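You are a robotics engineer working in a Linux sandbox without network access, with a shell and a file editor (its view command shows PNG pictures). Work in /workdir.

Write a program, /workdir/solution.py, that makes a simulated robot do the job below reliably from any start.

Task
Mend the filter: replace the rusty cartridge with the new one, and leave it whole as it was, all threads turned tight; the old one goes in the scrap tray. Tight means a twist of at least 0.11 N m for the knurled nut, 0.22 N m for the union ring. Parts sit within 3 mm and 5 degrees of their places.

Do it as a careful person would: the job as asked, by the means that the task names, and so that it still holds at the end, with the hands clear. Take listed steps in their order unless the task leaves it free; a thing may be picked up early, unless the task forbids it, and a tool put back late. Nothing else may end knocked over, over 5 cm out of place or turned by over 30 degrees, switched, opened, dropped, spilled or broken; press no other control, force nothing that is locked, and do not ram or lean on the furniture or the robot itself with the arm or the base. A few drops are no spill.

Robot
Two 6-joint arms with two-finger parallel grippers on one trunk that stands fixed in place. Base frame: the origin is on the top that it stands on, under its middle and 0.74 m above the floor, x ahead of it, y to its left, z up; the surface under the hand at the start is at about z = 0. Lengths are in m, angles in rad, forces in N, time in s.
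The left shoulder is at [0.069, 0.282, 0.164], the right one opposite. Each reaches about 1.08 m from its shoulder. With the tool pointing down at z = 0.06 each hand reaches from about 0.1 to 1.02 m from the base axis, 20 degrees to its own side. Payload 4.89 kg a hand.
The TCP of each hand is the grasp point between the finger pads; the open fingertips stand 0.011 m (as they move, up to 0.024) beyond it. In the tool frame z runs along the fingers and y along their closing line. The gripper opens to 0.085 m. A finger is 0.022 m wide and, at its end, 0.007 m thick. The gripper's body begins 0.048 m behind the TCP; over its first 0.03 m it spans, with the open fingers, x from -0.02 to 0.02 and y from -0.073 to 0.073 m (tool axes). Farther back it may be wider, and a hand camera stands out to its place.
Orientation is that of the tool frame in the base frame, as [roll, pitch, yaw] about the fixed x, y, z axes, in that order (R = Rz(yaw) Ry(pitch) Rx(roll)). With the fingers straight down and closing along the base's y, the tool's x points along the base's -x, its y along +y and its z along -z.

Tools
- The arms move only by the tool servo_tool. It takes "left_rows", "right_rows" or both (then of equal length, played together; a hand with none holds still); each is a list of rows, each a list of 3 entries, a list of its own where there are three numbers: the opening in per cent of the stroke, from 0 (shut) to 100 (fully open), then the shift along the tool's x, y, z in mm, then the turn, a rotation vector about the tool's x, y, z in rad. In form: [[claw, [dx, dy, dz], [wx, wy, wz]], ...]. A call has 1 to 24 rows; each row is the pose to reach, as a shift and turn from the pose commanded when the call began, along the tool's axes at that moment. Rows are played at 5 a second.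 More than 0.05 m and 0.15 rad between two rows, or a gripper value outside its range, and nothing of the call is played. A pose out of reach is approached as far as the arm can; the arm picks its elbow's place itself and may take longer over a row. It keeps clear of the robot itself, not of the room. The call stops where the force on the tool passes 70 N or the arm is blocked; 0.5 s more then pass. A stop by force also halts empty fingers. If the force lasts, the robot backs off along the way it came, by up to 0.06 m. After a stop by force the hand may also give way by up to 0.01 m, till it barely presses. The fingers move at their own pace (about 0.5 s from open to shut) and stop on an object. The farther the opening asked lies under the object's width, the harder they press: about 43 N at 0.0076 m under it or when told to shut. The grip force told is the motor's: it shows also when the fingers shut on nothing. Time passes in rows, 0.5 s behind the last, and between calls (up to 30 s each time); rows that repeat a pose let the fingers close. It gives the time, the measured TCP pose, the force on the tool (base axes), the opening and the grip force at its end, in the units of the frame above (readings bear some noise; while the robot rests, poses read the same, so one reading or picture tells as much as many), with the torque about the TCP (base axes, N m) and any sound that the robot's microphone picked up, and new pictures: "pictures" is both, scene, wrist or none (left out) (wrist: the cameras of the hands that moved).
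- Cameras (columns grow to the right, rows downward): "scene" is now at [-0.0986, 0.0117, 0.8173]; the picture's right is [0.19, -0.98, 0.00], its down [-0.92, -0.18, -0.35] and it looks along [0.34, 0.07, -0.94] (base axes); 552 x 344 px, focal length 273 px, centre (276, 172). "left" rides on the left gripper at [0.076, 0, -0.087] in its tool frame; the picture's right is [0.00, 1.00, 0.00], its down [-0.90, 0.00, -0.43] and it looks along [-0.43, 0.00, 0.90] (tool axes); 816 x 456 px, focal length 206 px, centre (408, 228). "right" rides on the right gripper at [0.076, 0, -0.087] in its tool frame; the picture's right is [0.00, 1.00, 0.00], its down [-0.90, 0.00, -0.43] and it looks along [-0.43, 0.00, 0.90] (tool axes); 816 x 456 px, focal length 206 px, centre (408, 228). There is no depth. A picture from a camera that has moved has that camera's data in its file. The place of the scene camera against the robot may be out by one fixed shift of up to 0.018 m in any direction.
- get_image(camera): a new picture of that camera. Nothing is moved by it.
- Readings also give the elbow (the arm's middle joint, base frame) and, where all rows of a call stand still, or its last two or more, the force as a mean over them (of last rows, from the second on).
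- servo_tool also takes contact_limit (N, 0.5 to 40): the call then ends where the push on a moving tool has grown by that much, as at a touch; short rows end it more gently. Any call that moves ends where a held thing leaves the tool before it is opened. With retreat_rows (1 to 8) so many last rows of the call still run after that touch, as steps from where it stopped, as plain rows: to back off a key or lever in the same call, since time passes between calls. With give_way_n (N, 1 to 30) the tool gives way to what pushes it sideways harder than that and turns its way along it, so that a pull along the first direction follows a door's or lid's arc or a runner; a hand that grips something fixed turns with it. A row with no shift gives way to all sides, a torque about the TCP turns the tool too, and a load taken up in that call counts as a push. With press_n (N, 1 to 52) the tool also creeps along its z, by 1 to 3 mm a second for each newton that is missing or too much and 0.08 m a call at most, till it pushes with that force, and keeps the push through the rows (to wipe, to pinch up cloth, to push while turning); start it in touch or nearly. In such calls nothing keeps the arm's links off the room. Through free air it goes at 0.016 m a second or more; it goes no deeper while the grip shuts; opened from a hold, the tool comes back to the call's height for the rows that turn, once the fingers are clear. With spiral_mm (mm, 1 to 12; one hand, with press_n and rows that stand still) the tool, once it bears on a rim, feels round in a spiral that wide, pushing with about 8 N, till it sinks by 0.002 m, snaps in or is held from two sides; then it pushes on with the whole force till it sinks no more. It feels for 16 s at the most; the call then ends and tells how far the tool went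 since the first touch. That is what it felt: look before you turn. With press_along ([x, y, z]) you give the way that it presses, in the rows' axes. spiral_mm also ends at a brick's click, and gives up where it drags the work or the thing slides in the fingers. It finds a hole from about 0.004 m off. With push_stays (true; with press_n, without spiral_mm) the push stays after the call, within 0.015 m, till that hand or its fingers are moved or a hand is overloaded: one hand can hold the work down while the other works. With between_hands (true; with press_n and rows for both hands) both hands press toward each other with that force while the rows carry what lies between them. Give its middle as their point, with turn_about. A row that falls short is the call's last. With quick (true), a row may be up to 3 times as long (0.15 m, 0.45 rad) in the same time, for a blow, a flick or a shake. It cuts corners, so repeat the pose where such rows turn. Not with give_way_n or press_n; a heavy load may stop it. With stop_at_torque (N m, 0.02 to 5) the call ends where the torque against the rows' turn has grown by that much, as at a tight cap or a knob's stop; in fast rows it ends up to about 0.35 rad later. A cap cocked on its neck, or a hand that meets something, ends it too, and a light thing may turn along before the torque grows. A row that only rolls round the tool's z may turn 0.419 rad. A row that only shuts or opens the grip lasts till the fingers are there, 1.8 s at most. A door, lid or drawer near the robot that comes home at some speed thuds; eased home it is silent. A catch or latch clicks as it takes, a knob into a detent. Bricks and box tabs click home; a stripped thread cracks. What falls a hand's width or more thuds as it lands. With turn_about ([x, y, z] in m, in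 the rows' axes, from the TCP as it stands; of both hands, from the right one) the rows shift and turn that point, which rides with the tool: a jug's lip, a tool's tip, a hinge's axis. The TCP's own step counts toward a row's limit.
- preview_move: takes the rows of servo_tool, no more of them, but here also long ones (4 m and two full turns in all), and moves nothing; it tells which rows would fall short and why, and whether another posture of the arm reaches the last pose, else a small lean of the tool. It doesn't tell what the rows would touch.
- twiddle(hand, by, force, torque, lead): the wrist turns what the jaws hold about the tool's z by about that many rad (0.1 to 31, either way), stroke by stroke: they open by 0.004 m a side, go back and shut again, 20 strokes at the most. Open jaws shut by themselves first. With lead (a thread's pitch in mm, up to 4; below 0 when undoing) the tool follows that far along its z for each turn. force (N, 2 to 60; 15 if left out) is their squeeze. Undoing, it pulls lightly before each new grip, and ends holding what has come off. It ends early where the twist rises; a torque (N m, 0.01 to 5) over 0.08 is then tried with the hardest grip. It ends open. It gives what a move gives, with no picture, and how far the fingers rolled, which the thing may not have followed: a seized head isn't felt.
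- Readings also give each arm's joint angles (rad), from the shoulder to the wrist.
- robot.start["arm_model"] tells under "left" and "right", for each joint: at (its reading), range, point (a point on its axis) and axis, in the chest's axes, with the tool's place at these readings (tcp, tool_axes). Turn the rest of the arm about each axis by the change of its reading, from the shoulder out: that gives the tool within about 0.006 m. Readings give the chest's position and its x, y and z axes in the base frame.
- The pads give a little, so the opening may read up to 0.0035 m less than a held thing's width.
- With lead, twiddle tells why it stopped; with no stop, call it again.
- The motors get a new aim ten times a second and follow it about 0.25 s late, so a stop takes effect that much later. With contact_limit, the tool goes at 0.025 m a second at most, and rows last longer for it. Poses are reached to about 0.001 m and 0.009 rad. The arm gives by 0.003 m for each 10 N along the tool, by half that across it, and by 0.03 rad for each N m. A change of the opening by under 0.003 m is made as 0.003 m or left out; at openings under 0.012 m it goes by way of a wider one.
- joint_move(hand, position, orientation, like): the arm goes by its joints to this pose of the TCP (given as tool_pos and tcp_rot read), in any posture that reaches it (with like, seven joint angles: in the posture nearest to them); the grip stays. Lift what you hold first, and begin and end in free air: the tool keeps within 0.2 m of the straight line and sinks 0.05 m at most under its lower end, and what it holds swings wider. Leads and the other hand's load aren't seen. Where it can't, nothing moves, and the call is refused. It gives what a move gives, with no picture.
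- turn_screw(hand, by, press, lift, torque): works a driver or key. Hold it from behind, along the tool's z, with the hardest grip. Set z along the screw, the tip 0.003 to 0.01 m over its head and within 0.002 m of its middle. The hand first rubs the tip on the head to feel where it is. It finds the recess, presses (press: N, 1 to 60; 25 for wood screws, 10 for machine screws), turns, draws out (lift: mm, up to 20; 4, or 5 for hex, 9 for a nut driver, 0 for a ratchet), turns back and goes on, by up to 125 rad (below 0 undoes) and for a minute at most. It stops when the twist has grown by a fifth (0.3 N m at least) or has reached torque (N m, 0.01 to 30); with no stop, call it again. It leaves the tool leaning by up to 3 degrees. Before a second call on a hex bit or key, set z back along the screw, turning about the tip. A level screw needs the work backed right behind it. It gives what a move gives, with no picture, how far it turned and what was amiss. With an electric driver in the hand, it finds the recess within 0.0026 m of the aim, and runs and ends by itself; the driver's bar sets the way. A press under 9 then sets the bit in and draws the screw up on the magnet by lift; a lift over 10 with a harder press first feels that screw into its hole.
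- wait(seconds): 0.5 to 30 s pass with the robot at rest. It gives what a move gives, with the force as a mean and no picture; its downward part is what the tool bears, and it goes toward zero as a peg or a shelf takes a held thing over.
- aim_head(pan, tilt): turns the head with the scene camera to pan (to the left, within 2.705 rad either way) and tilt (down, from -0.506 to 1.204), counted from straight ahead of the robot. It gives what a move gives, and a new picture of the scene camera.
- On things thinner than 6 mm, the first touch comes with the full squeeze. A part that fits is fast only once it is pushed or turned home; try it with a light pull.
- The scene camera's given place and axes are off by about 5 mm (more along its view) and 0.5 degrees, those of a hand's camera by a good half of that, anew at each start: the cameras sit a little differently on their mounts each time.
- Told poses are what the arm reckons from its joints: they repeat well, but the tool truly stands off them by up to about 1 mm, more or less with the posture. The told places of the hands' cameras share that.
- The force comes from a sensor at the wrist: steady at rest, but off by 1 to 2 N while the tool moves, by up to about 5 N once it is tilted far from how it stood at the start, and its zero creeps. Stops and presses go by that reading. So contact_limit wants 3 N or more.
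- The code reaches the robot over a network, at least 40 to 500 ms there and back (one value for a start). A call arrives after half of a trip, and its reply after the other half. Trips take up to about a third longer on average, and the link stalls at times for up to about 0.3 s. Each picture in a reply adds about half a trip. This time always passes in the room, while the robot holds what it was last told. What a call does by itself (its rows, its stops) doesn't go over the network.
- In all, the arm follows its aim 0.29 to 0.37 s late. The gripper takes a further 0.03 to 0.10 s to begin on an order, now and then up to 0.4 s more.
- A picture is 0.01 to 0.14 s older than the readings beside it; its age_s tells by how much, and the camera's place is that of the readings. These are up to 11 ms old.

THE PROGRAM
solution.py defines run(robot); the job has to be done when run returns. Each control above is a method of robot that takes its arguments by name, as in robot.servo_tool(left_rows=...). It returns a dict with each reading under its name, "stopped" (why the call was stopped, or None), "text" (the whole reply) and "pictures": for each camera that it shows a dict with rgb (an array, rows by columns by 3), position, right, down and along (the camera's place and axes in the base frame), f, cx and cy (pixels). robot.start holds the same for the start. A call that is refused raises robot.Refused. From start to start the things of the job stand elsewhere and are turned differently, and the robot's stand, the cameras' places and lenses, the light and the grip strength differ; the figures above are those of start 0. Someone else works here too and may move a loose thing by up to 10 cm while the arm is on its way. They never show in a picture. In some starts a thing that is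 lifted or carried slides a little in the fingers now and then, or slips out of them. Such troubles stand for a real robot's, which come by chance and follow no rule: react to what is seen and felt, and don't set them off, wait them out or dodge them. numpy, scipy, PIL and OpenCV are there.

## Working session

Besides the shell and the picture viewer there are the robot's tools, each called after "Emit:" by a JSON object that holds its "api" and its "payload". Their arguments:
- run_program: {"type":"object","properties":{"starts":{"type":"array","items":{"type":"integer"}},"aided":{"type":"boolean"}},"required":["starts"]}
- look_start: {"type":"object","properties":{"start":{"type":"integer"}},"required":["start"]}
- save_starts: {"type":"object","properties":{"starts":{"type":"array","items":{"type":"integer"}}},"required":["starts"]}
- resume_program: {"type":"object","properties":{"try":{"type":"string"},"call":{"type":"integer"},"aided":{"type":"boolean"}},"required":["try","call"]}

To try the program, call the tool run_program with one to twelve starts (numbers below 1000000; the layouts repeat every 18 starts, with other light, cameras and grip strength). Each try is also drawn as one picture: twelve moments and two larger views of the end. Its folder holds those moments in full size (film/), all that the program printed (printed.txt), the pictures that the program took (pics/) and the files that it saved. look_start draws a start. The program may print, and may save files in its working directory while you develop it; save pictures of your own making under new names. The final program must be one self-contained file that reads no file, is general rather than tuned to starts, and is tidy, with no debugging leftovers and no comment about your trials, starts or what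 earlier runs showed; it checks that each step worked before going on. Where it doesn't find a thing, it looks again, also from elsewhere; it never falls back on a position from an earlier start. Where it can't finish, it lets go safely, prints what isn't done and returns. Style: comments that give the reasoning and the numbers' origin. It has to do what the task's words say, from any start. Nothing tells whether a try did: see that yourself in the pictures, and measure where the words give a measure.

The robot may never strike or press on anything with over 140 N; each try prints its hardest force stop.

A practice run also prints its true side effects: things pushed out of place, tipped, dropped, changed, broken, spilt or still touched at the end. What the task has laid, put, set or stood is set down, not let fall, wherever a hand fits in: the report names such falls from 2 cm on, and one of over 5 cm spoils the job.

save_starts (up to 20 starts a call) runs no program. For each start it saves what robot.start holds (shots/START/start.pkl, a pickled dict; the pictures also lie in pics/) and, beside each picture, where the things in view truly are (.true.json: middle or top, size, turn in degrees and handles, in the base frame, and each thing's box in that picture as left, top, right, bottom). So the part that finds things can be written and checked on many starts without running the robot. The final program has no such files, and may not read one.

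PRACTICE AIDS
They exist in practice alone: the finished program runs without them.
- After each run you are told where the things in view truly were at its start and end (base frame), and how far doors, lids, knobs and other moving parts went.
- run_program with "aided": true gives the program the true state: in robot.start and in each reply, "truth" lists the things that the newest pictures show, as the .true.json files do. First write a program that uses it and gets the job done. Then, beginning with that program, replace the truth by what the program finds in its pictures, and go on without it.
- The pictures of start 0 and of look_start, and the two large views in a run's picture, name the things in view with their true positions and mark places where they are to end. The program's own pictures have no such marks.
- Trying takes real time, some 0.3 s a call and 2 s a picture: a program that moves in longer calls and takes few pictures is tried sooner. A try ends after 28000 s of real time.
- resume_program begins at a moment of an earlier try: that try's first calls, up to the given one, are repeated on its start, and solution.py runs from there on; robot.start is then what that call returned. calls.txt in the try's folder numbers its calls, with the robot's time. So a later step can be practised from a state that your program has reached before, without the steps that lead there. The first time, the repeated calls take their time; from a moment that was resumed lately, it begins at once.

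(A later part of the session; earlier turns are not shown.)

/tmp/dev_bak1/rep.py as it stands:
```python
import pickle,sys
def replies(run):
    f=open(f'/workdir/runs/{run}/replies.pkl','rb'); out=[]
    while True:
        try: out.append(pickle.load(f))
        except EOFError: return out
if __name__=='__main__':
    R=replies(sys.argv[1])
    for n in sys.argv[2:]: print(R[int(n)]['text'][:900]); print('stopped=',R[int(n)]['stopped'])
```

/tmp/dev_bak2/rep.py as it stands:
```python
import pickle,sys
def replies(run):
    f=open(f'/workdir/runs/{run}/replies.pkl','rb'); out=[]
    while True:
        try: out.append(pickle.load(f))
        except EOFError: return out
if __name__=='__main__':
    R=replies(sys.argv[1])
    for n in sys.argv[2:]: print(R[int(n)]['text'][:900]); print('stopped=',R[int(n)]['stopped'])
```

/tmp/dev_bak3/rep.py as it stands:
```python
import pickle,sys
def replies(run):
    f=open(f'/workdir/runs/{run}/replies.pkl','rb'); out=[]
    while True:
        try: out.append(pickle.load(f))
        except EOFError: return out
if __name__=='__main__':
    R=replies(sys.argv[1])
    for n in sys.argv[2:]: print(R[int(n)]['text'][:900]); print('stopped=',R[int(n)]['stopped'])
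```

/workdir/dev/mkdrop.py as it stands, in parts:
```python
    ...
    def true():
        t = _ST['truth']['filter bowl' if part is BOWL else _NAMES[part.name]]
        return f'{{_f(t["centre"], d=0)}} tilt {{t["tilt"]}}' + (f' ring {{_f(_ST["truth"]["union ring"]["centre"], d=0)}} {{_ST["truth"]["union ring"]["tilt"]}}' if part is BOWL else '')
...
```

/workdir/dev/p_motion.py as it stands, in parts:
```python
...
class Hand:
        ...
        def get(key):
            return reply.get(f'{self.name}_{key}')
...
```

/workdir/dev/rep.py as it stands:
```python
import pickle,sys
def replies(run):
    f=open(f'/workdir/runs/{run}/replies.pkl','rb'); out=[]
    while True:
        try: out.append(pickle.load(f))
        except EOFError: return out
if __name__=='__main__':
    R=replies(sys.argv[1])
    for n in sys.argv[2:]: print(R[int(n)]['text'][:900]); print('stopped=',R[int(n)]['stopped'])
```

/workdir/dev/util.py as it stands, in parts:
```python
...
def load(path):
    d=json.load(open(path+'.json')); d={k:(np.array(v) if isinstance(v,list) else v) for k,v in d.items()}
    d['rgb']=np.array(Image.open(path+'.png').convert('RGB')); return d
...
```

```bash
cd /workdir && python - <<'E'
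import sys,glob,os,numpy as np; sys.path.insert(0,'dev')
from rep import replies
for d in sorted(glob.glob('runs/01[4-7]*')+glob.glob('runs/021*')):
    try: R=replies(os.path.basename(d))
    except Exception as e: continue
    last={}
    for i,r in enumerate(R):
        if 'right_tool_pos' in r: pos=np.array(r['right_tool_pos'])
        for t in r.get('truth') or []:
            c=np.array(t.get('top') or t['centre'])
            if t['name'] in last:
                p,j=last[t['name']]
                near=[np.linalg.norm((np.array(q['right_tool_pos'])-p)[:2])<0.03 and q['right_tool_pos'][2]<0.2 and q['right_grip_force']>10 for q in R[max(0,j-1):i+1] if 'right_tool_pos' in q]
                if np.linalg.norm(c-p)>0.006 and not any(near) and (p[2]<0.06 and c[2]<0.06 or t['name']=='leaflet') and '017' not in d: print(d[5:],t['name'],j,i,p,c)
            last[t['name']]=(c,i)
E
python - <<'E'
import json
for st in range(18):
    T={t['name']:t for t in json.load(open(f'/workdir/shots/{st}/pics/000_scene.true.json'))['things']}
    t=T['scrap tray']; print(st,(t.get('top') or t['centre'])[:2],t['yaw'],end=' | ')
E
```

```text
014_start0 scrap tray 2 2 [ 0.21  -0.18   0.004] [ 0.21  -0.18   0.013]
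014_start0 scrap tray 2 3 [ 0.21  -0.18   0.013] [ 0.21  -0.18   0.004]
014_start0 scrap tray 3 3 [ 0.21  -0.18   0.004] [ 0.21  -0.18   0.013]
014_start0 scrap tray 3 4 [ 0.21  -0.18   0.013] [ 0.21  -0.18   0.004]
014_start0 scrap tray 7 7 [ 0.21  -0.18   0.004] [ 0.21  -0.18   0.013]
014_start0 scrap tray 7 8 [ 0.21  -0.18   0.013] [ 0.21  -0.18   0.004]
014_start0 scrap tray 8 8 [ 0.21  -0.18   0.004] [ 0.21  -0.18   0.013]
014_start0 scrap tray 8 9 [ 0.21  -0.18   0.013] [ 0.21  -0.18   0.004]
014_start0 scrap tray 9 9 [ 0.21  -0.18   0.004] [ 0.21  -0.18   0.013]
014_start0 scrap tray 9 10 [ 0.21  -0.18   0.013] [ 0.21  -0.18   0.004]
014_start0 scrap tray 10 10 [ 0.21  -0.18   0.004] [ 0.21  -0.18   0.013]
014_start0 scrap tray 10 11 [ 0.21  -0.18   0.013] [ 0.21  -0.18   0.004]
014_start0 scrap tray 11 11 [ 0.21  -0.18   0.004] [ 0.21  -0.18   0.013]
014_start0 scrap tray 11 12 [ 0.21  -0.18   0.013] [ 0.21  -0.18   0.004]
014_start0 scrap tray 12 12 [ 0.21  -0.18   0.004] [ 0.21  -0.18   0.013]
014_start0 scrap tray 12 13 [ 0.21  -0.18   0.013] [ 0.21  -0.18   0.004]
014_start0 scrap tray 13 13 [ 0.21  -0.18   0.004] [ 0.21  -0.18   0.013]
014_start0 scrap tray 13 14 [ 0.21  -0.18   0.013] [ 0.21  -0.18   0.004]
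014_start0 scrap tray 14 14 [ 0.21  -0.18   0.004] [ 0.21  -0.18   0.013]
014_start0 scrap tray 14 15 [ 0.21  -0.18   0.013] [ 0.21  -0.18   0.004]
014_start0 scrap tray 15 15 [ 0.21  -0.18   0.004] [ 0.21  -0.18   0.013]
014_start0 scrap tray 15 16 [ 0.21  -0.18   0.013] [ 0.21  -0.18   0.004]
014_start0 scrap tray 16 16 [ 0.21  -0.18   0.004] [ 0.21  -0.18   0.013]
014_start0 scrap tray 16 17 [ 0.21  -0.18   0.013] [ 0.21  -0.18   0.004]
014_start0 scrap tray 17 17 [ 0.21  -0.18   0.004] [ 0.21  -0.18   0.013]
014_start0 scrap tray 17 18 [ 0.21  -0.18   0.013] [ 0.21  -0.18   0.004]
014_start0 scrap tray 18 18 [ 0.21  -0.18   0.004] [ 0.21  -0.18   0.013]
014_start0 scrap tray 18 19 [ 0.21  -0.18   0.013] [ 0.21  -0.18   0.004]
014_start0 scrap tray 19 19 [ 0.21  -0.18   0.004] [ 0.21  -0.18   0.013]
014_start0 scrap tray 19 20 [ 0.21  -0.18   0.013] [ 0.21  -0.18   0.004]
014_start0 scrap tray 20 20 [ 0.21  -0.18   0.004] [ 0.21  -0.18   0.013]
014_start0 scrap tray 20 21 [ 0.21  -0.18   0.013] [ 0.21  -0.18   0.004]
014_start0 scrap tray 21 21 [ 0.21  -0.18   0.004] [ 0.21  -0.18   0.013]
014_start0 scrap tray 21 22 [ 0.21  -0.18   0.013] [ 0.21  -0.18   0.004]
014_start0 scrap tray 22 22 [ 0.21  -0.18   0.004] [ 0.21  -0.18   0.013]
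014_start0 scrap tray 22 23 [ 0.21  -0.18   0.013] [ 0.21  -0.18   0.004]
014_start0 scrap tray 23 23 [ 0.21  -0.18   0.004] [ 0.21  -0.18   0.013]
014_start0 scrap tray 23 24 [ 0.21  -0.18   0.013] [ 0.21  -0.18   0.004]
014_start0 scrap tray 24 24 [ 0.21  -0.18   0.004] [ 0.21  -0.18   0.013]
014_start0 scrap tray 24 25 [ 0.21  -0.18   0.013] [ 0.21  -0.18   0.004]
014_start0 scrap tray 25 25 [ 0.21  -0.18   0.004] [ 0.21  -0.18   0.013]
014_start0 scrap tray 25 26 [ 0.21  -0.18   0.013] [ 0.21  -0.18   0.004]
014_start0 scrap tray 26 26 [ 0.21  -0.18   0.004] [ 0.21  -0.18   0.013]
014_start0 scrap tray 26 27 [ 0.21  -0.18   0.013] [ 0.21  -0.18   0.004]
014_start0 scrap tray 27 27 [ 0.21  -0.18   0.004] [ 0.21  -0.18   0.013]
014_start0 scrap tray 27 28 [ 0.21  -0.18   0.013] [ 0.21  -0.18   0.004]
014_start0 scrap tray 28 28 [ 0.21  -0.18   0.004] [ 0.21  -0.18   0.013]
014_start0 scrap tray 28 29 [ 0.21  -0.18   0.013] [ 0.21  -0.18   0.004]
014_start0 scrap tray 29 29 [ 0.21  -0.18   0.004] [ 0.21  -0.18   0.013]
014_start0 scrap tray 29 30 [ 0.21  -0.18   0.013] [ 0.21  -0.18   0.004]
014_start0 scrap tray 30 30 [ 0.21  -0.18   0.004] [ 0.21  -0.18   0.013]
014_start0 scrap tray 30 31 [ 0.21  -0.18   0.013] [ 0.21  -0.18   0.004]
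014_start0 scrap tray 31 31 [ 0.21  -0.18   0.004] [ 0.21  -0.18   0.013]
014_start0 scrap tray 31 32 [ 0.21  -0.18   0.013] [ 0.21  -0.18   0.004]
014_start0 scrap tray 32 32 [ 0.21  -0.18   0.004] [ 0.21  -0.18   0.013]
014_start0 scrap tray 32 33 [ 0.21  -0.18   0.013] [ 0.21  -0.18   0.004]
014_start0 scrap tray 33 33 [ 0.21  -0.18   0.004] [ 0.21  -0.18   0.013]
014_start0 scrap tray 33 34 [ 0.21  -0.18   0.013] [ 0.21  -0.18   0.004]
014_start0 scrap tray 34 34 [ 0.21  -0.18   0.004] [ 0.21  -0.18   0.013]
014_start0 scrap tray 34 35 [ 0.21  -0.18   0.013] [ 0.21  -0.18   0.004]
014_start0 scrap tray 35 35 [ 0.21  -0.18   0.004] [ 0.21  -0.18   0.013]
014_start0 scrap tray 35 36 [ 0.21  -0.18   0.013] [ 0.21  -0.18   0.004]
014_start0 scrap tray 36 36 [ 0.21  -0.18   0.004] [ 0.21  -0.18   0.013]
014_start0 scrap tray 36 37 [ 0.21  -0.18   0.013] [ 0.21  -0.18   0.004]
014_start0 scrap tray 37 37 [ 0.21  -0.18   0.004] [ 0.21  -0.18   0.013]
014_start0 scrap tray 37 38 [ 0.21  -0.18   0.013] [ 0.21  -0.18   0.004]
014_start0 scrap tray 38 38 [ 0.21  -0.18   0.004] [ 0.21  -0.18   0.013]
014_start0 scrap tray 38 39 [ 0.21  -0.18   0.013] [ 0.21  -0.18   0.004]
014_start0 scrap tray 39 39 [ 0.21  -0.18   0.004] [ 0.21  -0.18   0.013]
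014_start0 scrap tray 39 40 [ 0.21  -0.18   0.013] [ 0.21  -0.18   0.004]
014_start0 scrap tray 40 40 [ 0.21  -0.18   0.004] [ 0.21  -0.18   0.013]
014_start0 scrap tray 40 41 [ 0.21  -0.18   0.013] [ 0.21  -0.18   0.004]
014_start0 scrap tray 41 41 [ 0.21  -0.18   0.004] [ 0.21  -0.18   0.013]
014_start0 scrap tray 41 42 [ 0.21  -0.18   0.013] [ 0.21  -0.18   0.004]
014_start0 scrap tray 42 42 [ 0.21  -0.18   0.004] [ 0.21  -0.18   0.013]
014_start0 scrap tray 42 43 [ 0.21  -0.18   0.013] [ 0.21  -0.18   0.004]
014_start0 scrap tray 43 43 [ 0.21  -0.18   0.004] [ 0.21  -0.18   0.013]
014_start0 scrap tray 43 44 [ 0.21  -0.18   0.013] [ 0.21  -0.18   0.004]
014_start0 scrap tray 44 44 [ 0.21  -0.18   0.004] [ 0.21  -0.18   0.013]
014_start0 scrap tray 44 45 [ 0.21  -0.18   0.013] [ 0.21  -0.18   0.004]
014_start0 scrap tray 45 45 [ 0.21  -0.18   0.004] [ 0.21  -0.18   0.013]
014_start0 scrap tray 45 46 [ 0.21  -0.18   0.013] [ 0.21  -0.18   0.004]
014_start0 scrap tray 46 46 [ 0.21  -0.18   0.004] [ 0.21  -0.18   0.013]
014_start0 scrap tray 46 47 [ 0.21  -0.18   0.013] [ 0.21  -0.18   0.004]
014_start0 scrap tray 47 47 [ 0.21  -0.18   0.004] [ 0.21  -0.18   0.013]
014_start0 scrap tray 47 48 [ 0.21  -0.18   0.013] [ 0.21  -0.18   0.004]
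014_start0 scrap tray 48 48 [ 0.21  -0.18   0.004] [ 0.21  -0.18   0.013]
014_start0 scrap tray 48 49 [ 0.21  -0.18   0.013] [ 0.21  -0.18   0.004]
014_start0 scrap tray 49 49 [ 0.21  -0.18   0.004] [ 0.21  -0.18   0.013]
014_start0 scrap tray 49 50 [ 0.21  -0.18   0.013] [ 0.21  -0.18   0.004]
014_start0 scrap tray 50 50 [ 0.21  -0.18   0.004] [ 0.21  -0.18   0.013]
014_start0 scrap tray 50 51 [ 0.21  -0.18   0.013] [ 0.21  -0.18   0.004]
014_start0 scrap tray 51 51 [ 0.21  -0.18   0.004] [ 0.21  -0.18   0.013]
014_start0 scrap tray 51 52 [ 0.21  -0.18   0.013] [ 0.21  -0.18   0.004]
014_start0 scrap tray 52 52 [ 0.21  -0.18   0.004] [ 0.21  -0.18   0.013]
014_start0 scrap tray 52 53 [ 0.21  -0.18   0.013] [ 0.21  -0.18   0.004]
014_start0 scrap tray 53 53 [ 0.21  -0.18   0.004] [ 0.21  -0.18   0.013]
014_start0 scrap tray 53 54 [ 0.21  -0.18   0.013] [ 0.21  -0.18   0.004]
014_start0 scrap tray 54 54 [ 0.21  -0.18   0.004] [ 0.21  -0.18   0.013]
014_start0 scrap tray 54 55 [ 0.21  -0.18   0.013] [ 0.21  -0.18   0.004]
014_start0 scrap tray 55 55 [ 0.21  -0.18   0.004] [ 0.21  -0.18   0.013]
014_start0 scrap tray 55 56 [ 0.21  -0.18   0.013] [ 0.21  -0.18   0.004]
014_start0 scrap tray 56 56 [ 0.21  -0.18   0.004] [ 0.21  -0.18   0.013]
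014_start0 scrap tray 56 57 [ 0.21  -0.18   0.013] [ 0.21  -0.18   0.004]
014_start0 scrap tray 57 57 [ 0.21  -0.18   0.004] [ 0.21  -0.18   0.013]
014_start0 scrap tray 57 58 [ 0.21  -0.18   0.013] [ 0.21  -0.18   0.004]
014_start0 scrap tray 58 58 [ 0.21  -0.18   0.004] [ 0.21  -0.18   0.013]
014_start0 scrap tray 58 59 [ 0.21  -0.18   0.013] [ 0.21  -0.18   0.004]
014_start0 scrap tray 59 59 [ 0.21  -0.18   0.004] [ 0.21  -0.18   0.013]
014_start0 scrap tray 59 60 [ 0.21  -0.18   0.013] [ 0.21  -0.18   0.004]
014_start0 scrap tray 60 60 [ 0.21  -0.18   0.004] [ 0.21  -0.18   0.013]
014_start0 scrap tray 60 61 [ 0.21  -0.18   0.013] [ 0.21  -0.18   0.004]
014_start0 scrap tray 61 61 [ 0.21  -0.18   0.004] [ 0.21  -0.18   0.013]
014_start0 scrap tray 61 62 [ 0.21  -0.18   0.013] [ 0.21  -0.18   0.004]
014_start0 scrap tray 62 62 [ 0.21  -0.18   0.004] [ 0.21  -0.18   0.013]
014_start0 scrap tray 62 63 [ 0.21  -0.18   0.013] [ 0.21  -0.18   0.004]
014_start0 scrap tray 63 63 [ 0.21  -0.18   0.004] [ 0.21  -0.18   0.013]
014_start0 scrap tray 63 64 [ 0.21  -0.18   0.013] [ 0.21  -0.18   0.004]
014_start0 scrap tray 64 64 [ 0.21  -0.18   0.004] [ 0.21  -0.18   0.013]
014_start0 scrap tray 64 65 [ 0.21  -0.18   0.013] [ 0.21  -0.18   0.004]
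014_start0 scrap tray 65 65 [ 0.21  -0.18   0.004] [ 0.21  -0.18   0.013]
014_start0 scrap tray 65 66 [ 0.21  -0.18   0.013] [ 0.21  -0.18   0.004]
014_start0 scrap tray 66 66 [ 0.21  -0.18   0.004] [ 0.21  -0.18   0.013]
014_start0 scrap tray 66 67 [ 0.21  -0.18   0.013] [ 0.21  -0.18   0.004]
014_start0 scrap tray 67 67 [ 0.21  -0.18   0.004] [ 0.21  -0.18   0.013]
014_start0 scrap tray 67 68 [ 0.21  -0.18   0.013] [ 0.21  -0.18   0.004]
014_start0 scrap tray 68 68 [ 0.21  -0.18   0.004] [ 0.21  -0.18   0.013]
014_start0 scrap tray 68 69 [ 0.21  -0.18   0.013] [ 0.21  -0.18   0.004]
014_start0 scrap tray 69 69 [ 0.21  -0.18   0.004] [ 0.21  -0.18   0.013]
014_start0 scrap tray 69 70 [ 0.21  -0.18   0.013] [ 0.21  -0.18   0.004]
014_start0 scrap tray 70 70 [ 0.21  -0.18   0.004] [ 0.21  -0.18   0.013]
014_start0 scrap tray 70 71 [ 0.21  -0.18   0.013] [ 0.21  -0.18   0.004]
014_start0 scrap tray 71 71 [ 0.21  -0.18   0.004] [ 0.21  -0.18   0.013]
014_start0 scrap tray 71 72 [ 0.21  -0.18   0.013] [ 0.21  -0.18   0.004]
014_start0 scrap tray 72 72 [ 0.21  -0.18   0.004] [ 0.21  -0.18   0.013]
014_start0 scrap tray 72 73 [ 0.21  -0.18   0.013] [ 0.21  -0.18   0.004]
014_start0 scrap tray 73 73 [ 0.21  -0.18   0.004] [ 0.21  -0.18   0.013]
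014_start0 scrap tray 73 74 [ 0.21  -0.18   0.013] [ 0.21  -0.18   0.004]
014_start0 scrap tray 74 74 [ 0.21  -0.18   0.004] [ 0.21  -0.18   0.013]
014_start0 scrap tray 74 75 [ 0.21  -0.18   0.013] [ 0.21  -0.18   0.004]
014_start0 scrap tray 75 75 [ 0.21  -0.18   0.004] [ 0.21  -0.18   0.013]
014_start0 scrap tray 75 76 [ 0.21  -0.18   0.013] [ 0.21  -0.18   0.004]
014_start0 scrap tray 76 76 [ 0.21  -0.18   0.004] [ 0.21  -0.18   0.013]
014_start0 scrap tray 76 77 [ 0.21  -0.18   0.013] [ 0.21  -0.18   0.004]
014_start0 scrap tray 77 77 [ 0.21  -0.18   0.004] [ 0.21  -0.18   0.013]
014_start0 scrap tray 77 78 [ 0.21  -0.18   0.013] [ 0.21  -0.18   0.004]
014_start0 scrap tray 78 78 [ 0.21  -0.18   0.004] [ 0.21  -0.18   0.013]
014_start0 scrap tray 78 79 [ 0.21  -0.18   0.013] [ 0.21  -0.18   0.004]
014_start0 scrap tray 79 79 [ 0.21  -0.18   0.004] [ 0.21  -0.18   0.013]
014_start0 scrap tray 79 80 [ 0.21  -0.18   0.013] [ 0.21  -0.18   0.004]
014_start0 scrap tray 80 80 [ 0.21  -0.18   0.004] [ 0.21  -0.18   0.013]
014_start0 scrap tray 80 81 [ 0.21  -0.18   0.013] [ 0.21  -0.18   0.004]
014_start0 scrap tray 81 81 [ 0.21  -0.18   0.004] [ 0.21  -0.18   0.013]
014_start0 scrap tray 81 82 [ 0.21  -0.18   0.013] [ 0.21  -0.18   0.004]
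014_start0 scrap tray 82 82 [ 0.21  -0.18   0.004] [ 0.21  -0.18   0.013]
014_start0 scrap tray 82 83 [ 0.21  -0.18   0.013] [ 0.21  -0.18   0.004]
014_start0 scrap tray 83 83 [ 0.21  -0.18   0.004] [ 0.21  -0.18   0.013]
014_start0 scrap tray 83 84 [ 0.21  -0.18   0.013] [ 0.21  -0.18   0.004]
014_start0 scrap tray 84 84 [ 0.21  -0.18   0.004] [ 0.21  -0.18   0.013]
014_start0 scrap tray 84 85 [ 0.21  -0.18   0.013] [ 0.21  -0.18   0.004]
014_start0 scrap tray 85 85 [ 0.21  -0.18   0.004] [ 0.21  -0.18   0.013]
014_start0 scrap tray 85 86 [ 0.21  -0.18   0.013] [ 0.21  -0.18   0.004]
014_start0 scrap tray 86 86 [ 0.21  -0.18   0.004] [ 0.21  -0.18   0.013]
014_start0 scrap tray 86 87 [ 0.21  -0.18   0.013] [ 0.21  -0.18   0.004]
014_start0 scrap tray 87 87 [ 0.21  -0.18   0.004] [ 0.21  -0.18   0.013]
014_start0 scrap tray 87 88 [ 0.21  -0.18   0.013] [ 0.21  -0.18   0.004]
014_start0 scrap tray 88 88 [ 0.21  -0.18   0.004] [ 0.21  -0.18   0.013]
014_start0 scrap tray 88 89 [ 0.21  -0.18   0.013] [ 0.21  -0.18   0.004]
014_start0 scrap tray 89 89 [ 0.21  -0.18   0.004] [ 0.21  -0.18   0.013]
014_start0 scrap tray 89 90 [ 0.21  -0.18   0.013] [ 0.21  -0.18   0.004]
014_start0 scrap tray 90 90 [ 0.21  -0.18   0.004] [ 0.21  -0.18   0.013]
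014_start0 scrap tray 90 91 [ 0.21  -0.18   0.013] [ 0.21  -0.18   0.004]
014_start0 scrap tray 91 91 [ 0.21  -0.18   0.004] [ 0.21  -0.18   0.013]
014_start0 scrap tray 91 92 [ 0.21  -0.18   0.013] [ 0.21  -0.18   0.004]
014_start0 scrap tray 92 92 [ 0.21  -0.18   0.004] [ 0.21  -0.18   0.013]
014_start0 scrap tray 92 93 [ 0.21  -0.18   0.013] [ 0.21  -0.18   0.004]
014_start0 scrap tray 93 93 [ 0.21  -0.18   0.004] [ 0.21  -0.18   0.013]
014_start0 scrap tray 93 94 [ 0.21  -0.18   0.013] [ 0.21  -0.18   0.004]
014_start0 scrap tray 94 94 [ 0.21  -0.18   0.004] [ 0.21  -0.18   0.013]
014_start0 scrap tray 94 95 [ 0.21  -0.18   0.013] [ 0.21  -0.18   0.004]
014_start0 scrap tray 95 95 [ 0.21  -0.18   0.004] [ 0.21  -0.18   0.013]
014_start0 scrap tray 95 96 [ 0.21  -0.18   0.013] [ 0.21  -0.18   0.004]
014_start0 scrap tray 96 96 [ 0.21  -0.18   0.004] [ 0.21  -0.18   0.013]
014_start0 scrap tray 96 97 [ 0.21  -0.18   0.013] [ 0.21  -0.18   0.004]
014_start0 scrap tray 97 97 [ 0.21  -0.18   0.004] [ 0.21  -0.18   0.013]
014_start0 scrap tray 97 98 [ 0.21  -0.18   0.013] [ 0.21  -0.18   0.004]
014_start0 scrap tray 98 98 [ 0.21  -0.18   0.004] [ 0.21  -0.18   0.013]
014_start0 scrap tray 98 99 [ 0.21  -0.18   0.013] [ 0.21  -0.18   0.004]
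014_start0 scrap tray 99 99 [ 0.21  -0.18   0.004] [ 0.21  -0.18   0.013]
014_start0 scrap tray 99 100 [ 0.21  -0.18   0.013] [ 0.21  -0.18   0.004]
014_start0 scrap tray 100 100 [ 0.21  -0.18   0.004] [ 0.21  -0.18   0.013]
014_start0 scrap tray 100 101 [ 0.21  -0.18   0.013] [ 0.21  -0.18   0.004]
014_start0 scrap tray 101 101 [ 0.21  -0.18   0.004] [ 0.21  -0.18   0.013]
014_start0 scrap tray 101 102 [ 0.21  -0.18   0.013] [ 0.21  -0.18   0.004]
014_start0 scrap tray 102 102 [ 0.21  -0.18   0.004] [ 0.21  -0.18   0.013]
014_start0 scrap tray 102 103 [ 0.21  -0.18   0.013] [ 0.21  -0.18   0.004]
014_start0 scrap tray 103 103 [ 0.21  -0.18   0.004] [ 0.21  -0.18   0.013]
014_start0 scrap tray 103 104 [ 0.21  -0.18   0.013] [ 0.21  -0.18   0.004]
014_start0 scrap tray 104 104 [ 0.21  -0.18   0.004] [ 0.21  -0.18   0.013]
014_start0 scrap tray 104 105 [ 0.21  -0.18   0.013] [ 0.21  -0.18   0.004]
014_start0 scrap tray 105 105 [ 0.21  -0.18   0.004] [ 0.21  -0.18   0.013]
014_start0 scrap tray 105 106 [ 0.21  -0.18   0.013] [ 0.21  -0.18   0.004]
014_start0 scrap tray 106 106 [ 0.21  -0.18   0.004] [ 0.21  -0.18   0.013]
< truncated lines 204-23165 >
...[ 0.166 -0.11   0.004] [ 0.166 -0.11   0.013]
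021_start56 scrap tray 252 253 [ 0.166 -0.11   0.013] [ 0.166 -0.11   0.004]
021_start56 scrap tray 253 253 [ 0.166 -0.11   0.004] [ 0.166 -0.11   0.013]
021_start56 scrap tray 253 254 [ 0.166 -0.11   0.013] [ 0.166 -0.11   0.004]
021_start56 scrap tray 254 254 [ 0.166 -0.11   0.004] [ 0.166 -0.11   0.013]
021_start56 scrap tray 254 255 [ 0.166 -0.11   0.013] [ 0.166 -0.11   0.004]
021_start56 scrap tray 255 255 [ 0.166 -0.11   0.004] [ 0.166 -0.11   0.013]
021_start56 scrap tray 255 256 [ 0.166 -0.11   0.013] [ 0.166 -0.11   0.004]
021_start56 scrap tray 256 256 [ 0.166 -0.11   0.004] [ 0.166 -0.11   0.013]
021_start56 scrap tray 256 257 [ 0.166 -0.11   0.013] [ 0.166 -0.11   0.004]
021_start56 scrap tray 257 257 [ 0.166 -0.11   0.004] [ 0.166 -0.11   0.013]
021_start56 scrap tray 257 258 [ 0.166 -0.11   0.013] [ 0.166 -0.11   0.004]
021_start56 scrap tray 258 258 [ 0.166 -0.11   0.004] [ 0.166 -0.11   0.013]
021_start56 scrap tray 258 259 [ 0.166 -0.11   0.013] [ 0.166 -0.11   0.004]
021_start56 scrap tray 259 259 [ 0.166 -0.11   0.004] [ 0.166 -0.11   0.013]
021_start56 scrap tray 259 260 [ 0.166 -0.11   0.013] [ 0.166 -0.11   0.004]
021_start56 scrap tray 260 260 [ 0.166 -0.11   0.004] [ 0.166 -0.11   0.013]
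021_start56 scrap tray 260 261 [ 0.166 -0.11   0.013] [ 0.166 -0.11   0.004]
021_start56 scrap tray 261 261 [ 0.166 -0.11   0.004] [ 0.166 -0.11   0.013]
021_start56 scrap tray 261 262 [ 0.166 -0.11   0.013] [ 0.166 -0.11   0.004]
021_start56 scrap tray 262 262 [ 0.166 -0.11   0.004] [ 0.166 -0.11   0.013]
021_start56 scrap tray 262 263 [ 0.166 -0.11   0.013] [ 0.166 -0.11   0.004]
021_start56 scrap tray 263 263 [ 0.166 -0.11   0.004] [ 0.166 -0.11   0.013]
021_start56 scrap tray 263 264 [ 0.166 -0.11   0.013] [ 0.166 -0.11   0.004]
021_start56 scrap tray 264 264 [ 0.166 -0.11   0.004] [ 0.166 -0.11   0.013]
021_start56 scrap tray 264 265 [ 0.166 -0.11   0.013] [ 0.166 -0.11   0.004]
021_start56 scrap tray 265 265 [ 0.166 -0.11   0.004] [ 0.166 -0.11   0.013]
021_start56 scrap tray 265 266 [ 0.166 -0.11   0.013] [ 0.166 -0.11   0.004]
021_start56 scrap tray 266 266 [ 0.166 -0.11   0.004] [ 0.166 -0.11   0.013]
021_start56 scrap tray 266 267 [ 0.166 -0.11   0.013] [ 0.166 -0.11   0.004]
021_start56 scrap tray 267 267 [ 0.166 -0.11   0.004] [ 0.166 -0.11   0.013]
021_start56 scrap tray 267 268 [ 0.166 -0.11   0.013] [ 0.166 -0.11   0.004]
021_start56 scrap tray 268 268 [ 0.166 -0.11   0.004] [ 0.166 -0.11   0.013]
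021_start56 scrap tray 268 269 [ 0.166 -0.11   0.013] [ 0.166 -0.11   0.004]
021_start56 scrap tray 269 269 [ 0.166 -0.11   0.004] [ 0.166 -0.11   0.013]
021_start56 scrap tray 269 270 [ 0.166 -0.11   0.013] [ 0.166 -0.11   0.004]
021_start56 scrap tray 270 270 [ 0.166 -0.11   0.004] [ 0.166 -0.11   0.013]
021_start56 scrap tray 270 271 [ 0.166 -0.11   0.013] [ 0.166 -0.11   0.004]
021_start56 scrap tray 271 271 [ 0.166 -0.11   0.004] [ 0.166 -0.11   0.013]
021_start56 scrap tray 271 272 [ 0.166 -0.11   0.013] [ 0.166 -0.11   0.004]
021_start56 scrap tray 272 272 [ 0.166 -0.11   0.004] [ 0.166 -0.11   0.013]
021_start56 scrap tray 272 273 [ 0.166 -0.11   0.013] [ 0.166 -0.11   0.004]
021_start56 scrap tray 273 273 [ 0.166 -0.11   0.004] [ 0.166 -0.11   0.013]
021_start56 scrap tray 273 274 [ 0.166 -0.11   0.013] [ 0.166 -0.11   0.004]
021_start56 scrap tray 274 274 [ 0.166 -0.11   0.004] [ 0.166 -0.11   0.013]
021_start56 scrap tray 274 275 [ 0.166 -0.11   0.013] [ 0.166 -0.11   0.004]
021_start56 scrap tray 275 275 [ 0.166 -0.11   0.004] [ 0.166 -0.11   0.013]
021_start56 scrap tray 275 276 [ 0.166 -0.11   0.013] [ 0.166 -0.11   0.004]
021_start56 scrap tray 276 276 [ 0.166 -0.11   0.004] [ 0.166 -0.11   0.013]
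021_start56 scrap tray 276 277 [ 0.166 -0.11   0.013] [ 0.166 -0.11   0.004]
021_start56 scrap tray 277 277 [ 0.166 -0.11   0.004] [ 0.166 -0.11   0.013]
021_start56 scrap tray 277 278 [ 0.166 -0.11   0.013] [ 0.166 -0.11   0.004]
021_start56 scrap tray 278 278 [ 0.166 -0.11   0.004] [ 0.166 -0.11   0.013]
021_start56 scrap tray 278 279 [ 0.166 -0.11   0.013] [ 0.166 -0.11   0.004]
021_start56 scrap tray 279 279 [ 0.166 -0.11   0.004] [ 0.166 -0.11   0.013]
021_start56 scrap tray 279 280 [ 0.166 -0.11   0.013] [ 0.166 -0.11   0.004]
021_start56 scrap tray 280 280 [ 0.166 -0.11   0.004] [ 0.166 -0.11   0.013]
021_start56 scrap tray 280 281 [ 0.166 -0.11   0.013] [ 0.166 -0.11   0.004]
021_start56 scrap tray 281 281 [ 0.166 -0.11   0.004] [ 0.166 -0.11   0.013]
021_start56 scrap tray 281 282 [ 0.166 -0.11   0.013] [ 0.166 -0.11   0.004]
021_start56 scrap tray 282 282 [ 0.166 -0.11   0.004] [ 0.166 -0.11   0.013]
021_start56 scrap tray 282 283 [ 0.166 -0.11   0.013] [ 0.166 -0.11   0.004]
021_start56 scrap tray 283 283 [ 0.166 -0.11   0.004] [ 0.166 -0.11   0.013]
021_start56 scrap tray 283 284 [ 0.166 -0.11   0.013] [ 0.166 -0.11   0.004]
021_start56 scrap tray 284 284 [ 0.166 -0.11   0.004] [ 0.166 -0.11   0.013]
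021_start56 scrap tray 284 285 [ 0.166 -0.11   0.013] [ 0.166 -0.11   0.004]
021_start56 scrap tray 285 285 [ 0.166 -0.11   0.004] [ 0.166 -0.11   0.013]
021_start56 scrap tray 285 286 [ 0.166 -0.11   0.013] [ 0.166 -0.11   0.004]
021_start56 scrap tray 286 286 [ 0.166 -0.11   0.004] [ 0.166 -0.11   0.013]
021_start56 scrap tray 286 287 [ 0.166 -0.11   0.013] [ 0.166 -0.11   0.004]
021_start56 scrap tray 287 287 [ 0.166 -0.11   0.004] [ 0.166 -0.11   0.013]
021_start56 scrap tray 287 288 [ 0.166 -0.11   0.013] [ 0.166 -0.11   0.004]
021_start56 scrap tray 288 288 [ 0.166 -0.11   0.004] [ 0.166 -0.11   0.013]
021_start56 scrap tray 288 289 [ 0.166 -0.11   0.013] [ 0.166 -0.11   0.004]
021_start56 scrap tray 289 289 [ 0.166 -0.11   0.004] [ 0.166 -0.11   0.013]
021_start56 scrap tray 289 290 [ 0.166 -0.11   0.013] [ 0.166 -0.11   0.004]
021_start56 scrap tray 290 290 [ 0.166 -0.11   0.004] [ 0.166 -0.11   0.013]
021_start56 scrap tray 290 291 [ 0.166 -0.11   0.013] [ 0.166 -0.11   0.004]
021_start56 scrap tray 291 291 [ 0.166 -0.11   0.004] [ 0.166 -0.11   0.013]
021_start56 scrap tray 291 292 [ 0.166 -0.11   0.013] [ 0.166 -0.11   0.004]
021_start56 scrap tray 292 292 [ 0.166 -0.11   0.004] [ 0.166 -0.11   0.013]
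021_start56 scrap tray 292 293 [ 0.166 -0.11   0.013] [ 0.166 -0.11   0.004]
021_start56 scrap tray 293 293 [ 0.166 -0.11   0.004] [ 0.166 -0.11   0.013]
021_start56 scrap tray 293 294 [ 0.166 -0.11   0.013] [ 0.166 -0.11   0.004]
021_start56 scrap tray 294 294 [ 0.166 -0.11   0.004] [ 0.166 -0.11   0.013]
021_start56 scrap tray 294 295 [ 0.166 -0.11   0.013] [ 0.166 -0.11   0.004]
021_start56 scrap tray 295 295 [ 0.166 -0.11   0.004] [ 0.166 -0.11   0.013]
021_start56 scrap tray 295 296 [ 0.166 -0.11   0.013] [ 0.166 -0.11   0.004]
021_start56 scrap tray 296 296 [ 0.166 -0.11   0.004] [ 0.166 -0.11   0.013]
021_start56 scrap tray 296 297 [ 0.166 -0.11   0.013] [ 0.166 -0.11   0.004]
021_start56 scrap tray 297 297 [ 0.166 -0.11   0.004] [ 0.166 -0.11   0.013]
021_start56 scrap tray 297 298 [ 0.166 -0.11   0.013] [ 0.166 -0.11   0.004]
021_start56 scrap tray 298 298 [ 0.166 -0.11   0.004] [ 0.166 -0.11   0.013]
021_start56 scrap tray 298 299 [ 0.166 -0.11   0.013] [ 0.166 -0.11   0.004]
021_start56 scrap tray 299 299 [ 0.166 -0.11   0.004] [ 0.166 -0.11   0.013]
021_start56 scrap tray 299 300 [ 0.166 -0.11   0.013] [ 0.166 -0.11   0.004]
021_start56 scrap tray 300 300 [ 0.166 -0.11   0.004] [ 0.166 -0.11   0.013]
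021_start56 scrap tray 300 301 [ 0.166 -0.11   0.013] [ 0.166 -0.11   0.004]
021_start56 scrap tray 301 301 [ 0.166 -0.11   0.004] [ 0.166 -0.11   0.013]
021_start56 scrap tray 301 302 [ 0.166 -0.11   0.013] [ 0.166 -0.11   0.004]
021_start56 scrap tray 302 302 [ 0.166 -0.11   0.004] [ 0.166 -0.11   0.013]
021_start56 scrap tray 302 303 [ 0.166 -0.11   0.013] [ 0.166 -0.11   0.004]
021_start56 scrap tray 303 303 [ 0.166 -0.11   0.004] [ 0.166 -0.11   0.013]
021_start56 scrap tray 303 304 [ 0.166 -0.11   0.013] [ 0.166 -0.11   0.004]
021_start56 scrap tray 304 304 [ 0.166 -0.11   0.004] [ 0.166 -0.11   0.013]
021_start56 scrap tray 304 305 [ 0.166 -0.11   0.013] [ 0.166 -0.11   0.004]
021_start56 scrap tray 305 305 [ 0.166 -0.11   0.004] [ 0.166 -0.11   0.013]
021_start56 scrap tray 305 306 [ 0.166 -0.11   0.013] [ 0.166 -0.11   0.004]
021_start56 scrap tray 306 306 [ 0.166 -0.11   0.004] [ 0.166 -0.11   0.013]
021_start56 scrap tray 306 307 [ 0.166 -0.11   0.013] [ 0.166 -0.11   0.004]
021_start56 scrap tray 307 307 [ 0.166 -0.11   0.004] [ 0.166 -0.11   0.013]
021_start56 scrap tray 307 308 [ 0.166 -0.11   0.013] [ 0.166 -0.11   0.004]
021_start56 scrap tray 308 308 [ 0.166 -0.11   0.004] [ 0.166 -0.11   0.013]
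021_start56 scrap tray 308 309 [ 0.166 -0.11   0.013] [ 0.166 -0.11   0.004]
021_start56 scrap tray 309 309 [ 0.166 -0.11   0.004] [ 0.166 -0.11   0.013]
021_start56 scrap tray 309 310 [ 0.166 -0.11   0.013] [ 0.166 -0.11   0.004]
021_start56 scrap tray 310 310 [ 0.166 -0.11   0.004] [ 0.166 -0.11   0.013]
021_start56 scrap tray 310 311 [ 0.166 -0.11   0.013] [ 0.166 -0.11   0.004]
021_start56 scrap tray 311 311 [ 0.166 -0.11   0.004] [ 0.166 -0.11   0.013]
021_start56 scrap tray 311 312 [ 0.166 -0.11   0.013] [ 0.166 -0.11   0.004]
021_start56 scrap tray 312 312 [ 0.166 -0.11   0.004] [ 0.166 -0.11   0.013]
021_start56 scrap tray 312 313 [ 0.166 -0.11   0.013] [ 0.166 -0.11   0.004]
021_start56 scrap tray 313 313 [ 0.166 -0.11   0.004] [ 0.166 -0.11   0.013]
021_start56 scrap tray 313 314 [ 0.166 -0.11   0.013] [ 0.166 -0.11   0.004]
021_start56 scrap tray 314 314 [ 0.166 -0.11   0.004] [ 0.166 -0.11   0.013]
021_start56 scrap tray 314 315 [ 0.166 -0.11   0.013] [ 0.166 -0.11   0.004]
021_start56 scrap tray 315 315 [ 0.166 -0.11   0.004] [ 0.166 -0.11   0.013]
021_start56 scrap tray 315 316 [ 0.166 -0.11   0.013] [ 0.166 -0.11   0.004]
021_start56 scrap tray 316 316 [ 0.166 -0.11   0.004] [ 0.166 -0.11   0.013]
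021_start56 scrap tray 316 317 [ 0.166 -0.11   0.013] [ 0.166 -0.11   0.004]
021_start56 scrap tray 317 317 [ 0.166 -0.11   0.004] [ 0.166 -0.11   0.013]
021_start56 scrap tray 317 318 [ 0.166 -0.11   0.013] [ 0.166 -0.11   0.004]
021_start56 scrap tray 318 318 [ 0.166 -0.11   0.004] [ 0.166 -0.11   0.013]
021_start56 scrap tray 318 319 [ 0.166 -0.11   0.013] [ 0.166 -0.11   0.004]
021_start56 scrap tray 319 319 [ 0.166 -0.11   0.004] [ 0.166 -0.11   0.013]
021_start56 scrap tray 319 320 [ 0.166 -0.11   0.013] [ 0.166 -0.11   0.004]
021_start56 scrap tray 320 320 [ 0.166 -0.11   0.004] [ 0.166 -0.11   0.013]
021_start56 scrap tray 320 321 [ 0.166 -0.11   0.013] [ 0.166 -0.11   0.004]
021_start56 scrap tray 321 321 [ 0.166 -0.11   0.004] [ 0.166 -0.11   0.013]
021_start56 scrap tray 321 322 [ 0.166 -0.11   0.013] [ 0.166 -0.11   0.004]
021_start56 scrap tray 322 322 [ 0.166 -0.11   0.004] [ 0.166 -0.11   0.013]
021_start56 scrap tray 322 323 [ 0.166 -0.11   0.013] [ 0.166 -0.11   0.004]
021_start56 scrap tray 323 323 [ 0.166 -0.11   0.004] [ 0.166 -0.11   0.013]
021_start56 scrap tray 323 324 [ 0.166 -0.11   0.013] [ 0.166 -0.11   0.004]
021_start56 scrap tray 324 324 [ 0.166 -0.11   0.004] [ 0.166 -0.11   0.013]
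021_start56 scrap tray 324 325 [ 0.166 -0.11   0.013] [ 0.166 -0.11   0.004]
021_start56 scrap tray 325 325 [ 0.166 -0.11   0.004] [ 0.166 -0.11   0.013]
021_start56 scrap tray 325 326 [ 0.166 -0.11   0.013] [ 0.166 -0.11   0.004]
021_start56 scrap tray 326 326 [ 0.166 -0.11   0.004] [ 0.166 -0.11   0.013]
021_start56 scrap tray 326 327 [ 0.166 -0.11   0.013] [ 0.166 -0.11   0.004]
021_start56 scrap tray 327 327 [ 0.166 -0.11   0.004] [ 0.166 -0.11   0.013]
021_start56 scrap tray 327 328 [ 0.166 -0.11   0.013] [ 0.166 -0.11   0.004]
021_start56 scrap tray 328 328 [ 0.166 -0.11   0.004] [ 0.166 -0.11   0.013]
021_start56 scrap tray 328 329 [ 0.166 -0.11   0.013] [ 0.166 -0.11   0.004]
021_start56 scrap tray 329 329 [ 0.166 -0.11   0.004] [ 0.166 -0.11   0.013]
021_start56 scrap tray 329 330 [ 0.166 -0.11   0.013] [ 0.166 -0.11   0.004]
021_start56 scrap tray 330 330 [ 0.166 -0.11   0.004] [ 0.166 -0.11   0.013]
021_start56 scrap tray 330 331 [ 0.166 -0.11   0.013] [ 0.166 -0.11   0.004]
021_start56 scrap tray 331 331 [ 0.166 -0.11   0.004] [ 0.166 -0.11   0.013]
021_start56 scrap tray 331 332 [ 0.166 -0.11   0.013] [ 0.166 -0.11   0.004]
021_start56 scrap tray 332 332 [ 0.166 -0.11   0.004] [ 0.166 -0.11   0.013]
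021_start56 scrap tray 332 333 [ 0.166 -0.11   0.013] [ 0.166 -0.11   0.004]
021_start56 scrap tray 333 333 [ 0.166 -0.11   0.004] [ 0.166 -0.11   0.013]
021_start56 scrap tray 333 334 [ 0.166 -0.11   0.013] [ 0.166 -0.11   0.004]
021_start56 scrap tray 334 334 [ 0.166 -0.11   0.004] [ 0.166 -0.11   0.013]
021_start56 scrap tray 334 335 [ 0.166 -0.11   0.013] [ 0.166 -0.11   0.004]
021_start56 scrap tray 335 335 [ 0.166 -0.11   0.004] [ 0.166 -0.11   0.013]
021_start56 scrap tray 335 336 [ 0.166 -0.11   0.013] [ 0.166 -0.11   0.004]
021_start56 scrap tray 336 336 [ 0.166 -0.11   0.004] [ 0.166 -0.11   0.013]
021_start56 scrap tray 336 337 [ 0.166 -0.11   0.013] [ 0.166 -0.11   0.004]
021_start56 scrap tray 337 337 [ 0.166 -0.11   0.004] [ 0.166 -0.11   0.013]
021_start56 scrap tray 337 338 [ 0.166 -0.11   0.013] [ 0.166 -0.11   0.004]
021_start56 scrap tray 338 338 [ 0.166 -0.11   0.004] [ 0.166 -0.11   0.013]
021_start56 scrap tray 338 339 [ 0.166 -0.11   0.013] [ 0.166 -0.11   0.004]
021_start56 scrap tray 339 339 [ 0.166 -0.11   0.004] [ 0.166 -0.11   0.013]
021_start56 scrap tray 339 340 [ 0.166 -0.11   0.013] [ 0.166 -0.11   0.004]
021_start56 scrap tray 340 340 [ 0.166 -0.11   0.004] [ 0.166 -0.11   0.013]
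021_start56 scrap tray 340 341 [ 0.166 -0.11   0.013] [ 0.166 -0.11   0.004]
021_start56 scrap tray 341 341 [ 0.166 -0.11   0.004] [ 0.166 -0.11   0.013]
021_start56 scrap tray 341 342 [ 0.166 -0.11   0.013] [ 0.166 -0.11   0.004]
021_start56 scrap tray 342 342 [ 0.166 -0.11   0.004] [ 0.166 -0.11   0.013]
021_start56 scrap tray 342 343 [ 0.166 -0.11   0.013] [ 0.166 -0.11   0.004]
021_start56 scrap tray 343 343 [ 0.166 -0.11   0.004] [ 0.166 -0.11   0.013]
021_start56 scrap tray 343 344 [ 0.166 -0.11   0.013] [ 0.166 -0.11   0.004]
021_start56 scrap tray 344 344 [ 0.166 -0.11   0.004] [ 0.166 -0.11   0.013]
021_start56 scrap tray 344 345 [ 0.166 -0.11   0.013] [ 0.166 -0.11   0.004]
021_start56 scrap tray 345 345 [ 0.166 -0.11   0.004] [ 0.166 -0.11   0.013]
021_start56 scrap tray 345 346 [ 0.166 -0.11   0.013] [ 0.166 -0.11   0.004]
021_start56 scrap tray 346 346 [ 0.166 -0.11   0.004] [ 0.166 -0.11   0.013]
0 [0.21, -0.18] -90.0 | 1 [0.259, 0.018] 23.0 | 2 [0.166, -0.11] -48.0 | 3 [0.21, -0.18] -90.0 | 4 [0.137, -0.104] 2.0 | 5 [0.21, -0.28] -90.0 | 6 [0.165, -0.129] 158.0 | 7 [0.153, -0.035] -167.0 | 8 [0.21, -0.18] -90.0 | 9 [0.21, -0.18] -90.0 | 10 [0.21, -0.18] -90.0 | 11 [0.21, -0.28] -90.0 | 12 [0.169, -0.105] 91.0 | 13 [0.21, -0.23] -90.0 | 14 [0.21, -0.18] -90.0 | 15 [0.246, 0.006] 5.0 | 16 [0.13, -0.077] 83.0 | 17 [0.25, -0.086] -122.0 | 
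```

```bash
cd /workdir; python - <<'E' | head -20
import sys,glob,os,numpy as np; sys.path.insert(0,'dev')
from rep import replies
n=0
for d in sorted(glob.glob('runs/01[4-6]*')+glob.glob('runs/021*')):
    try: R=replies(os.path.basename(d))
    except Exception as e: continue
    last={}; n+=1
    for i,r in enumerate(R):
        for t in r.get('truth') or []:
            c=np.array(t.get('top') or t['centre'])
            if t['name'] in last:
                p,j=last[t['name']]
                if np.linalg.norm((c-p)[:2])>0.006 and (p[2]<0.06 and c[2]<0.06 or t['name']=='leaflet'):
                    near=[np.linalg.norm((np.array(q['right_tool_pos'])-p)[:2])<0.03 and q['right_tool_pos'][2]<0.2 and q['right_grip_force']>10 for q in R[max(0,j-1):i+1] if 'right_tool_pos' in q]
                    if not any(near): print(d[5:],t['name'],j,i,p,c)
            last[t['name']]=(c,i)
print(n)
E
```

```text
015_start4 end disc 217 218 [ 0.451 -0.141  0.005] [ 0.352 -0.128  0.005]
016_start44 end disc 173 174 [ 0.37  -0.08   0.005] [ 0.272 -0.082  0.005]
021_start45 end disc 190 191 [ 0.291 -0.021  0.005] [0.322 0.065 0.005]
021_start51 end disc 172 173 [0.29  0.24  0.005] [0.27  0.161 0.005]
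021_start54 end disc 173 174 [0.091 0.261 0.005] [0.022 0.25  0.005]
35
```

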